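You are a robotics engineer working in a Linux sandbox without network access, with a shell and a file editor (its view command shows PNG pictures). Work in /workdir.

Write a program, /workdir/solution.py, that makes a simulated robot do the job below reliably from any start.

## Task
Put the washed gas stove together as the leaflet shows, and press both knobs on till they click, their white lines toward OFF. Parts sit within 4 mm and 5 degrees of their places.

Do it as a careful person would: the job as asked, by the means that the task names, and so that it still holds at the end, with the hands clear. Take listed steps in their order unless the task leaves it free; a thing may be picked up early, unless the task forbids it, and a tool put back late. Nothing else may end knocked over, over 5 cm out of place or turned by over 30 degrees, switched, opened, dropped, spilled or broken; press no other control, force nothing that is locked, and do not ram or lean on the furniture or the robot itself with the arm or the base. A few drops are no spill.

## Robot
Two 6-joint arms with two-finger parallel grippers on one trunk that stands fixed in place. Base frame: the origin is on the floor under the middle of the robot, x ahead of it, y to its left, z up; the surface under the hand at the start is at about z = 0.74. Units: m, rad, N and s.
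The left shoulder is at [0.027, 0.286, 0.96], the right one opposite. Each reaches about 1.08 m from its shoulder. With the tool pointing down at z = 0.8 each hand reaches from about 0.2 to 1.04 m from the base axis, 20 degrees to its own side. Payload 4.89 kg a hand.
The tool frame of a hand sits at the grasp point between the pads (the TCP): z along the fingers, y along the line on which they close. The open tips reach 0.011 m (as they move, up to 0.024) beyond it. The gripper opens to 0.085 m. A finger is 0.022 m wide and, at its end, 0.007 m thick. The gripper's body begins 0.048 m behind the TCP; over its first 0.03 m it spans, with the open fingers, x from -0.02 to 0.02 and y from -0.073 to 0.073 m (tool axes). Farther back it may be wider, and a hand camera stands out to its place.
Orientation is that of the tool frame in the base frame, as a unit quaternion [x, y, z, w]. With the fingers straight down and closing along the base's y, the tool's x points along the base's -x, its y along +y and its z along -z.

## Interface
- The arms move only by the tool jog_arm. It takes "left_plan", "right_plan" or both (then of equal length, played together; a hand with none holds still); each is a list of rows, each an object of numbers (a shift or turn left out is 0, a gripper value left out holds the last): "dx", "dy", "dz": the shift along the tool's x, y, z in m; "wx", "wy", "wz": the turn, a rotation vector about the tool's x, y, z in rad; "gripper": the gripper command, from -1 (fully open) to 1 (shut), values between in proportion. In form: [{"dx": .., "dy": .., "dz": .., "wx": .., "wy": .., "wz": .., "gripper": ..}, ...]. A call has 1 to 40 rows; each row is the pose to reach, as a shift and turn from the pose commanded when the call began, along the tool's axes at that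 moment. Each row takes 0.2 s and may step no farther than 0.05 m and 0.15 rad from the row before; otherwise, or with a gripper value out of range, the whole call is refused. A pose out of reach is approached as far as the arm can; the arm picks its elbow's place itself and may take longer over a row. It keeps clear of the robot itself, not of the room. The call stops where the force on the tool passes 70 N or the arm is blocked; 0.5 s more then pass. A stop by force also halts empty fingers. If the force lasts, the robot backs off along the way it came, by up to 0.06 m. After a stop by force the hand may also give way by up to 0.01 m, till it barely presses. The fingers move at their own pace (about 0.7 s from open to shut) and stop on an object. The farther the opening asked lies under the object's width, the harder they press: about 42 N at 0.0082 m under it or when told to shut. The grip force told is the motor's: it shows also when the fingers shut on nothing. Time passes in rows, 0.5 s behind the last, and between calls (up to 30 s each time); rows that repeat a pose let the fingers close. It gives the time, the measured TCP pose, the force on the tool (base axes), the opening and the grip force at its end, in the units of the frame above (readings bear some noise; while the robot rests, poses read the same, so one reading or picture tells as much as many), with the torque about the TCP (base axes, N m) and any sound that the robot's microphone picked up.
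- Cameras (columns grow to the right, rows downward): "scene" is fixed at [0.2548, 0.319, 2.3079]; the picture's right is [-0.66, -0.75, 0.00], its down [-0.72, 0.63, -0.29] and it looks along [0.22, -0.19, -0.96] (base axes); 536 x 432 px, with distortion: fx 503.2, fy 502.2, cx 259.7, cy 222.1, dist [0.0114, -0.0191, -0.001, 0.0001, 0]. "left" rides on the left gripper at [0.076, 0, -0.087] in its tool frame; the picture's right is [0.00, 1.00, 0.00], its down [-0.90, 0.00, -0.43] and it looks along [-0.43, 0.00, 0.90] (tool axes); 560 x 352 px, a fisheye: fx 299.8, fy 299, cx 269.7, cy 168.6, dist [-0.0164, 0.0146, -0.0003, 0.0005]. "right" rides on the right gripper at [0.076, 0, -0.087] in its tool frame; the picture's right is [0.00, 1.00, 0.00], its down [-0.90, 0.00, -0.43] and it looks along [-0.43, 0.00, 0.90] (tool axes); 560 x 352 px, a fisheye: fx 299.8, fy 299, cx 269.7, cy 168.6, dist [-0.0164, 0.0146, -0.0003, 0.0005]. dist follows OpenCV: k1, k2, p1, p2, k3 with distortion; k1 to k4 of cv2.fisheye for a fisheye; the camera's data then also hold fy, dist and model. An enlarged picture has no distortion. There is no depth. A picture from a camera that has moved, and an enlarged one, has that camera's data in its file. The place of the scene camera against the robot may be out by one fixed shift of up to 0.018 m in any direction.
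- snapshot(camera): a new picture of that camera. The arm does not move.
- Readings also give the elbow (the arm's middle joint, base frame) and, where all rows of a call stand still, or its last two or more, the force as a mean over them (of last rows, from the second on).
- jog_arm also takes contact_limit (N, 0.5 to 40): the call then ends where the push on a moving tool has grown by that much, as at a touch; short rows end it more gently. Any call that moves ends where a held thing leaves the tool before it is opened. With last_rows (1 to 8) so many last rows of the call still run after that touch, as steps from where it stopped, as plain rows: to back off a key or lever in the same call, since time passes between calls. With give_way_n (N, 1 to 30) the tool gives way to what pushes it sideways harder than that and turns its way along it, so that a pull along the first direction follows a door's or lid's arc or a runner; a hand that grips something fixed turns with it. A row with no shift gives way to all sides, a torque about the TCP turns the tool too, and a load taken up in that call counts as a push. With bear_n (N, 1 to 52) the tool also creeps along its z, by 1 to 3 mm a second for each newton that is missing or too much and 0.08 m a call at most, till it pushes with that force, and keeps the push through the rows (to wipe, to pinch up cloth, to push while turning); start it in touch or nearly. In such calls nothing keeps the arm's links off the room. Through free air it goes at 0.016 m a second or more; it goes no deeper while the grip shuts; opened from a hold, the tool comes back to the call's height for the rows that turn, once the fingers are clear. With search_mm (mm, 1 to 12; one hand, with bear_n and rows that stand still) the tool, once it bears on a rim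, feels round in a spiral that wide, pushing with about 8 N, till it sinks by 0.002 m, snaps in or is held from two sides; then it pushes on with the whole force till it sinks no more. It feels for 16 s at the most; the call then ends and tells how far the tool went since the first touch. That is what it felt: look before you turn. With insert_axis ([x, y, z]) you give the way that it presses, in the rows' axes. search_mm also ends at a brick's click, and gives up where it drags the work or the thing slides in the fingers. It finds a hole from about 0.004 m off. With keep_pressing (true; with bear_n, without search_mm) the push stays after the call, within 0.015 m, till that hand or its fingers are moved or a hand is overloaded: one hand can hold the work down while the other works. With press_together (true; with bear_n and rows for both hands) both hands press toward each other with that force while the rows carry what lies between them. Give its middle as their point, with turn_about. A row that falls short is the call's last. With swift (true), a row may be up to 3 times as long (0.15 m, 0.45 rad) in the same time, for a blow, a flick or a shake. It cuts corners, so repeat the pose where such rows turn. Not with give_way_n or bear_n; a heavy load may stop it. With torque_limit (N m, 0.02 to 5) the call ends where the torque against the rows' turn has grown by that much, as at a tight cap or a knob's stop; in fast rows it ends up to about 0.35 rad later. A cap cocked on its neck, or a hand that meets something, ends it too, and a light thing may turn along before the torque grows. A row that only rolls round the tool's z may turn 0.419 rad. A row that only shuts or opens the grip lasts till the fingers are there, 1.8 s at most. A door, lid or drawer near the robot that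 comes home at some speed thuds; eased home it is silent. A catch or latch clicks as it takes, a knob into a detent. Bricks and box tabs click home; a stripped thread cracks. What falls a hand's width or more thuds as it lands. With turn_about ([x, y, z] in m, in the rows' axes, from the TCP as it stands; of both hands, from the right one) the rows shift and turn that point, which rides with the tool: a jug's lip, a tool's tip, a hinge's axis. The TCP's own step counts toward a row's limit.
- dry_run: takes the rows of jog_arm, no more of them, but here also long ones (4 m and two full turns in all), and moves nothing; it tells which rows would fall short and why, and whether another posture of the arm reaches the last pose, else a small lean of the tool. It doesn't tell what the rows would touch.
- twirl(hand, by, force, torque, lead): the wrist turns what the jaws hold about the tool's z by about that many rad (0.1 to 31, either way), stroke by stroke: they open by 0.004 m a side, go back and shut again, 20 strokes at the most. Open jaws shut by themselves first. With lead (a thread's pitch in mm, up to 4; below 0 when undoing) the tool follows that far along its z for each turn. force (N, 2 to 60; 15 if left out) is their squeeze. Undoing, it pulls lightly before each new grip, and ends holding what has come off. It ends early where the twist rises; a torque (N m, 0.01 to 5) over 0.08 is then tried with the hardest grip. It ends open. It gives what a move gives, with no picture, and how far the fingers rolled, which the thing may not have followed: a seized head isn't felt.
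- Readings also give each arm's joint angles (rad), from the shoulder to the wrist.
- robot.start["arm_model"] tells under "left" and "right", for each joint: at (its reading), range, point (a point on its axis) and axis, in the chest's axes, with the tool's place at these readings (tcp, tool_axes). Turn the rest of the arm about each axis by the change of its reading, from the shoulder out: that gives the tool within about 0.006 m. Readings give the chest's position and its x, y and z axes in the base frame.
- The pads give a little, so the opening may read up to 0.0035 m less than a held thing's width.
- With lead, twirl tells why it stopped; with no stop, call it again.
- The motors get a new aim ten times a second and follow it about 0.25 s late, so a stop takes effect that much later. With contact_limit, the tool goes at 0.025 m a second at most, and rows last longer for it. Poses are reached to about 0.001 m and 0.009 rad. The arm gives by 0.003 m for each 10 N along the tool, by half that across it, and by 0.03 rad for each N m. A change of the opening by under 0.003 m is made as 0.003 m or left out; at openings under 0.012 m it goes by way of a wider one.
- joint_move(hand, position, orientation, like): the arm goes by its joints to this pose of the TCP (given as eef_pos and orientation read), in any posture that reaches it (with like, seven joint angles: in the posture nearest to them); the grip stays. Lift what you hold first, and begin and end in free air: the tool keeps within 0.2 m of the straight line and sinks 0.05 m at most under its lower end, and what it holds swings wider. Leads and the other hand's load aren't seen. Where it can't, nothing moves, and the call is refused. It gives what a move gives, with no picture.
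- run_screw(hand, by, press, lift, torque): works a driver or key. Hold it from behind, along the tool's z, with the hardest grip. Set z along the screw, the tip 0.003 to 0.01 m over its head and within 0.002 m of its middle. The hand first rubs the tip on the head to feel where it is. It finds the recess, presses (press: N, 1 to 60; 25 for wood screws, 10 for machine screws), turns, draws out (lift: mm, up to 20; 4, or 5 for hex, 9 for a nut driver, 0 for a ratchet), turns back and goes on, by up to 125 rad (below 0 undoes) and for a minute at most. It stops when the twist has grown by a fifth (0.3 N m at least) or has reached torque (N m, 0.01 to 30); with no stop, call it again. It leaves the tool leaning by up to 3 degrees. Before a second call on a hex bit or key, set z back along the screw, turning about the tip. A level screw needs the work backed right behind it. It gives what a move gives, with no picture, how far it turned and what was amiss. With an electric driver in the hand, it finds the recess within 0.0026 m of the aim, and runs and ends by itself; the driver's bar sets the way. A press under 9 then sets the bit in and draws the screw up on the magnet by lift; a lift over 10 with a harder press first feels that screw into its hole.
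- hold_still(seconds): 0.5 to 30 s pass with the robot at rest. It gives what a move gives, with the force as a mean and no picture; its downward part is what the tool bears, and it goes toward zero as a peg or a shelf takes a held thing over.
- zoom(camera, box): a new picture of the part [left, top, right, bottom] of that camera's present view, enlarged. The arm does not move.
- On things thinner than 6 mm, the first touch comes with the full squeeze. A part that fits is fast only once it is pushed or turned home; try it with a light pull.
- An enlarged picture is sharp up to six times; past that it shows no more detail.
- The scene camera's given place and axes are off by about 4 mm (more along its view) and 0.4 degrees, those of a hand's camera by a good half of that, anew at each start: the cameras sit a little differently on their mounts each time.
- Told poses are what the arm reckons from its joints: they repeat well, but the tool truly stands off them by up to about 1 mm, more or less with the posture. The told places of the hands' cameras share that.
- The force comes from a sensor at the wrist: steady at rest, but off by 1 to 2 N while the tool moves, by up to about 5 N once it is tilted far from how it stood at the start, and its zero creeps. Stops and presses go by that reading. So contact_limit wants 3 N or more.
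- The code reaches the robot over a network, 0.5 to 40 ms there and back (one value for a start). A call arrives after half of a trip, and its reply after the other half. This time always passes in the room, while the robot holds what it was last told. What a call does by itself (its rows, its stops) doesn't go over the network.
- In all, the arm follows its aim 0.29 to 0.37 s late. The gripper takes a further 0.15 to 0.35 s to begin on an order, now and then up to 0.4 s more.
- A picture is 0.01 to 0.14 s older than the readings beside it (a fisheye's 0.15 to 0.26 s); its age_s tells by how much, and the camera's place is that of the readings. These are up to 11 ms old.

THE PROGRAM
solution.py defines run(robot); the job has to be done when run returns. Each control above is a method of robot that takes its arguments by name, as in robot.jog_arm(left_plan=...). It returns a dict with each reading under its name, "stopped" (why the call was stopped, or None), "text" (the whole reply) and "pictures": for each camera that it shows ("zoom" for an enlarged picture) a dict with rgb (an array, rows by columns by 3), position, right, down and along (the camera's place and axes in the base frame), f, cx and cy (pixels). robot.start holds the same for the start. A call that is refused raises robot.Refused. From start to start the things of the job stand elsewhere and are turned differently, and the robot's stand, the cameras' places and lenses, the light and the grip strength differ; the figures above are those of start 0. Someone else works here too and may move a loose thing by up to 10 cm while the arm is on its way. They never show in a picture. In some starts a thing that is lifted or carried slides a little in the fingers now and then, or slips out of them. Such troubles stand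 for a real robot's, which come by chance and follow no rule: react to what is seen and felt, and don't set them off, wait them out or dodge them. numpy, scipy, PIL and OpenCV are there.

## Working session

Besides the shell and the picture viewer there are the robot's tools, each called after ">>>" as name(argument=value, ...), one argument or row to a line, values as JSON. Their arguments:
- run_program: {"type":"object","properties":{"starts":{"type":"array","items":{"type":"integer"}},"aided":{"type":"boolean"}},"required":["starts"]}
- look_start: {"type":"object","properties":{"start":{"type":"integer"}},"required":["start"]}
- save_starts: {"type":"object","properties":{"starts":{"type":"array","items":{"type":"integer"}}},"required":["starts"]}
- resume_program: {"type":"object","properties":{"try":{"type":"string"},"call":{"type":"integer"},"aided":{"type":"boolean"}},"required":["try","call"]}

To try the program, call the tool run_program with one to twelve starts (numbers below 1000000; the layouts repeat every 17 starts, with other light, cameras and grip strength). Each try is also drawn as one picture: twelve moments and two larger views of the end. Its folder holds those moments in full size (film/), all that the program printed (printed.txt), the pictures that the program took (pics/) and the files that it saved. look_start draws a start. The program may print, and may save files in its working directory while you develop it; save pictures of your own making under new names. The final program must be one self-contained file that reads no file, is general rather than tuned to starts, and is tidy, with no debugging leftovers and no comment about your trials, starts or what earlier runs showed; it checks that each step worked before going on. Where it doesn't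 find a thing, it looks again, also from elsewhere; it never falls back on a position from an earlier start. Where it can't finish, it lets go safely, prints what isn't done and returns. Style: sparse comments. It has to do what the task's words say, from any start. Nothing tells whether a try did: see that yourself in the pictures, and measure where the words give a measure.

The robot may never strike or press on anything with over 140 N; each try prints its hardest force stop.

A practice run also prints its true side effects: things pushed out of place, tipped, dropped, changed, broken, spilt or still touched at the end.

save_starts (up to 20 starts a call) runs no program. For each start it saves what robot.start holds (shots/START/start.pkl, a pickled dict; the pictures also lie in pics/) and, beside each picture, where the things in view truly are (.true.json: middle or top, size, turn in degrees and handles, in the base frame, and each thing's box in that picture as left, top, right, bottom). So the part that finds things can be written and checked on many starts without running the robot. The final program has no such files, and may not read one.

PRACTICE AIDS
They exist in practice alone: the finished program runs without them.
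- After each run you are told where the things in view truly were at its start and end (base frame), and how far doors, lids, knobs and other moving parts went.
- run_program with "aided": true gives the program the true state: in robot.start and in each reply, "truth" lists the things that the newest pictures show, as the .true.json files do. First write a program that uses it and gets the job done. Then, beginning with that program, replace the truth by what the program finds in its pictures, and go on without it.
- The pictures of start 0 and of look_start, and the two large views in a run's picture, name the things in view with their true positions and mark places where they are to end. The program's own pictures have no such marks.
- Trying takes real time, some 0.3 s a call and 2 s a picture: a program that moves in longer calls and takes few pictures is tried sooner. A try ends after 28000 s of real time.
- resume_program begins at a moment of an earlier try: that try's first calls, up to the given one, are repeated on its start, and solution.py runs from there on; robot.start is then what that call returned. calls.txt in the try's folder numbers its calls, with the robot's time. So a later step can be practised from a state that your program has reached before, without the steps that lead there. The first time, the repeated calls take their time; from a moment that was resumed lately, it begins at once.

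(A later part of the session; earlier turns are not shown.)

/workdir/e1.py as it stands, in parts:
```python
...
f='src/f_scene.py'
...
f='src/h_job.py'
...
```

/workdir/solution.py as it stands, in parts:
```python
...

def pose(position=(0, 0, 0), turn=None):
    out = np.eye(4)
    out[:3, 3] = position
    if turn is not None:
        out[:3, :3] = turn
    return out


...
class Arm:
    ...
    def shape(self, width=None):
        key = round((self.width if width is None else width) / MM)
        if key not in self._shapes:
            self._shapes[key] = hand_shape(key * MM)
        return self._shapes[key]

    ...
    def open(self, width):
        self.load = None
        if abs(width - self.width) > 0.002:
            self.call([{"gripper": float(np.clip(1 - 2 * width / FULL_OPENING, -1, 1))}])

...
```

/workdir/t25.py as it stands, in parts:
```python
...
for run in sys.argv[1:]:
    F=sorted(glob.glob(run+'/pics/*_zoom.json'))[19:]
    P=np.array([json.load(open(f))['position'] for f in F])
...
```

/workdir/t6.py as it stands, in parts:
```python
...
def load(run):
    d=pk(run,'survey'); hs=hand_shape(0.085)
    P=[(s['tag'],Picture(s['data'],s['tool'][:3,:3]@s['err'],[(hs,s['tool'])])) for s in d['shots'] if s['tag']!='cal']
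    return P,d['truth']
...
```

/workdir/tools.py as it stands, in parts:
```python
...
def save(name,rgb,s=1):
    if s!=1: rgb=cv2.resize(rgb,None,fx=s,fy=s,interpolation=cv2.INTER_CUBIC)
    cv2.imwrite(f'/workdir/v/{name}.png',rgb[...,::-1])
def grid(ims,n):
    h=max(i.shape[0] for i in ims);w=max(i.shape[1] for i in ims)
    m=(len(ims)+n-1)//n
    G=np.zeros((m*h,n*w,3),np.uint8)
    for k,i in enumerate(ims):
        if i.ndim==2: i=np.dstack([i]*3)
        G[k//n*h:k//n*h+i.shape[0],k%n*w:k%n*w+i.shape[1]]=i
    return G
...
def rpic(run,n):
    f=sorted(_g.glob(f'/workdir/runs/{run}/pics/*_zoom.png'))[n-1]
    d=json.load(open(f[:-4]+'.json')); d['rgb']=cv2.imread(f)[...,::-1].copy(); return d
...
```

```bash
cd /workdir && python3 - <<'EOF'
import glob,json,numpy as np,cv2,tools
ims=[]
for run in sorted(glob.glob('runs/05[89]_*')+glob.glob('runs/060_*')):
    C=[l.split() for l in open(run+'/calls.txt')]; t=np.array([float(c[1]) for c in C]); Z=[i for i,c in enumerate(C) if c[3]=='zoom']
    F=sorted(glob.glob(run+'/pics/*_zoom.json')); J=[json.load(open(f)) for f in F]
    fov=[max(cv2.imread(f[:-5]+'.png').shape[:2])/j['f']*(j['position'][2]-0.74) for f,j in zip(F,J)]
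    ev=[k for k in range(20,len(F)-1) if fov[k]>0.36 and fov[k+1]>0.3 and not fov[k-1]>0.36 and Z[k]-Z[k-1]>4]
    print(run[9:],len(F),[(k+1,Z[k-1]+1,' '.join('%.1f'%d for d in np.diff(t[Z[k-1]:Z[k]]))) for k in ev])
    for k in ev:
        for n in (k,k+1,k+3):
            im=cv2.resize(tools.gam(tools.rpic(run[5:],n)['rgb']),(120,120),interpolation=cv2.INTER_AREA); cv2.putText(im,(run[14:]+' ' if n==k else '')+str(n),(2,14),0,.45,(255,0,0),1); ims.append(im)
tools.save('a',tools.grid(ims,12))
im=cv2.imread('runs/060_start952016/film.png'); cv2.imwrite('v/b.png',im[600:])
EOF
cmp solution.py bak/final_candidate_4.py && grep -nE "open\(['\"]|pickle|truth|np\.load|imread|imwrite|print\(" solution.py; head -14 solution.py
```

```text
start680000 86 [(31, 85, '2.8 1.3 1.1 1.0 1.1 2.7 1.9 3.7 2.3 2.9 1.9')]
start697001 89 []
start714002 98 [(66, 245, '2.5 1.2 1.1 2.6 1.3 2.2 2.3 3.3 1.6')]
start731003 79 []
start748004 86 []
start765005 84 []
start782006 88 []
start799007 79 []
start816008 89 []
start833009 81 []
start850010 79 []
start867011 79 []
start884012 79 []
start901013 94 [(21, 37, '2.2 1.2 1.1 1.0 1.1 2.6 1.4 2.6 2.3 3.1 1.8'), (26, 58, '2.2 1.2 1.1 1.0 1.0 2.6 1.5 1.8 2.3 3.1 1.8'), (39, 119, '2.8 1.2 1.1 2.6 1.9 5.1 2.3 3.9 1.6')]
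start918014 88 [(29, 79, '2.8 1.2 1.0 2.6 2.0 3.2 2.3 2.7 1.6')]
start935015 79 []
start952016 84 []
1896:        print(f"Stopped: {trouble}.")
1899:    print(f"Not fitted: {', '.join(left_over)}." if left_over else "The stove is put together.")
"""Assembles the two-burner gas stove in the leaflet's order and presses its knobs on."""
import contextlib
import copy
import itertools

import cv2
import numpy as np
from scipy.spatial import cKDTree
from scipy.spatial.transform import Rotation

MM = 0.001
DEG = np.pi / 180
TABLE = 0.74
UP = np.array([0.0, 0.0, 1.0])
```

View /workdir/v/a.png

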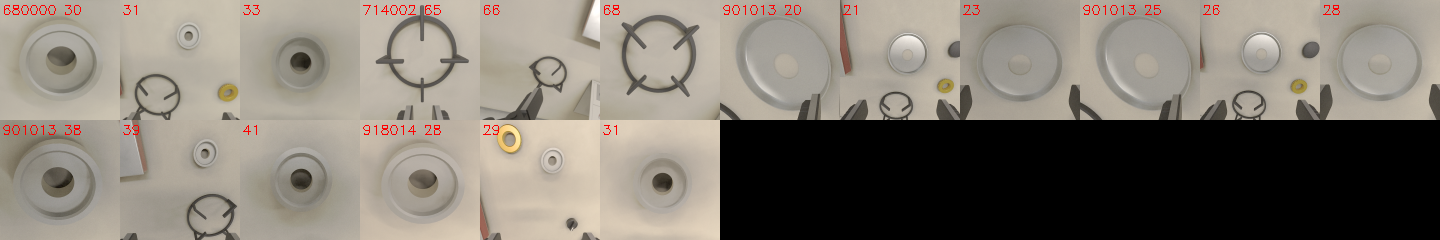

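View /workdir/v/b.png

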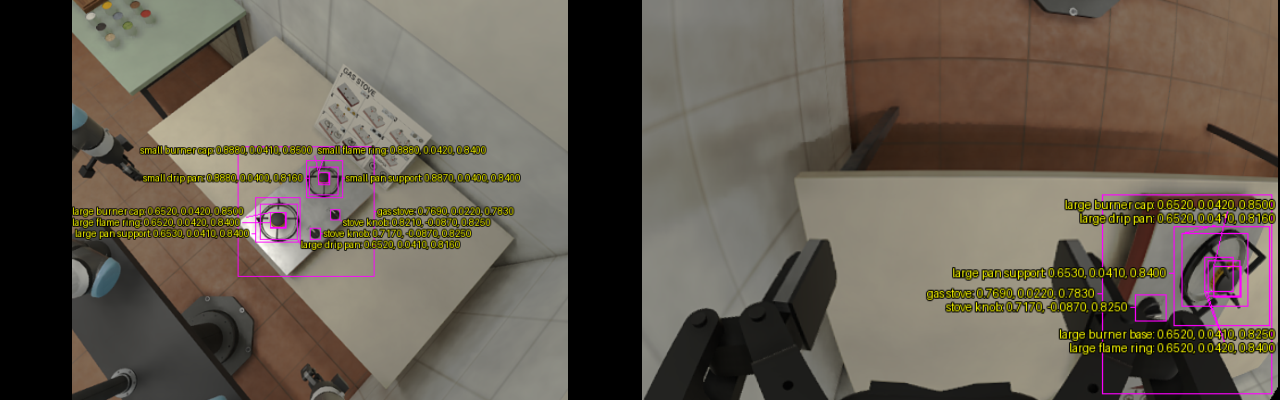

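```bash
cd /workdir && python3 - <<'EOF'
import glob,json,numpy as np,cv2,tools
ims=[]
for run in sorted(glob.glob('runs/05[89]_*')+glob.glob('runs/060_*')):
    C=[l.split() for l in open(run+'/calls.txt')]; t=np.array([float(c[1]) for c in C]); Z=[i for i,c in enumerate(C) if c[3]=='zoom']
    n=len(Z)
    ev=[k for k in range(20,n-13) if t[Z[k+1]+1]-t[Z[k+1]]>9 and Z[k+1]-Z[k]<4 and Z[k]-Z[k-1]>2]
    print(run[14:],n,[(k+1,' '.join('%.1f'%d for d in np.diff(t[Z[k-1]:Z[k]])[-7:])) for k in ev])
    for k in ev:
        for m in (k,k+1,k+3):
            im=cv2.resize(tools.gam(tools.rpic(run[5:],m)['rgb']),(120,120),interpolation=cv2.INTER_AREA); cv2.putText(im,(run[14:]+' ' if m==k else '')+str(m),(2,14),0,.45,(255,0,0),1); ims.append(im)
tools.save('a',tools.grid(ims,12))
EOF
```

```text
680000 86 [(31, '1.1 2.7 1.9 3.7 2.3 2.9 1.9')]
697001 89 [(41, '1.0 2.7 2.1 4.7 2.3 3.1 1.9'), (46, '1.1 2.6 2.1 4.7 2.3 2.5 1.7')]
714002 98 [(41, '1.1 2.6 2.1 3.4 2.2 2.7 1.9'), (66, '1.1 2.6 1.3 2.2 2.3 3.3 1.6'), (79, '2.7 1.4 4.9 2.3 5.1 2.8 1.7')]
731003 79 []
748004 86 [(31, '1.2 2.7 1.8 1.6 2.3 3.3 1.2')]
765005 84 [(29, '1.1 2.6 2.1 3.5 2.3 2.5 1.8')]
782006 88 [(65, '1.3 2.7 1.3 1.3 2.3 6.5 1.7')]
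799007 79 []
816008 89 [(37, '1.1 2.6 2.0 2.1 2.3 2.7 1.9'), (54, '1.1 2.7 1.7 1.5 2.3 3.3 1.5')]
833009 81 []
850010 79 []
867011 79 []
884012 79 []
901013 94 [(21, '1.1 2.6 1.4 2.6 2.3 3.1 1.8'), (26, '1.0 2.6 1.5 1.8 2.3 3.1 1.8'), (39, '1.1 2.6 1.9 5.1 2.3 3.9 1.6')]
918014 88 [(29, '1.0 2.6 2.0 3.2 2.3 2.7 1.6')]
935015 79 []
952016 84 [(45, '1.1 2.7 1.9 1.5 2.3 3.3 1.5')]
```

View /workdir/v/a.png

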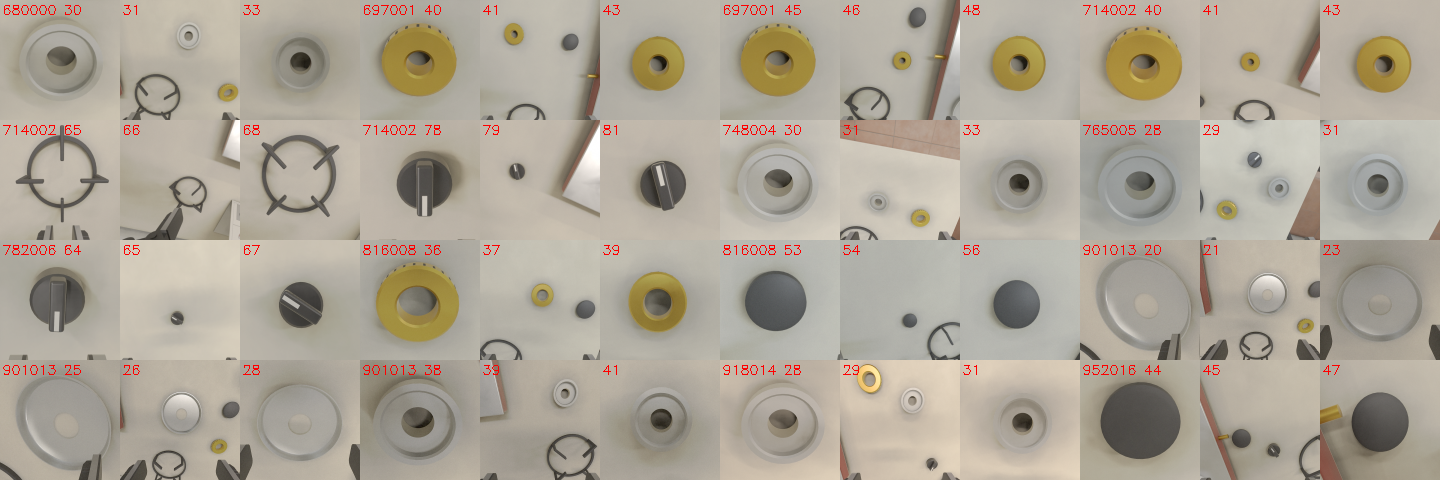

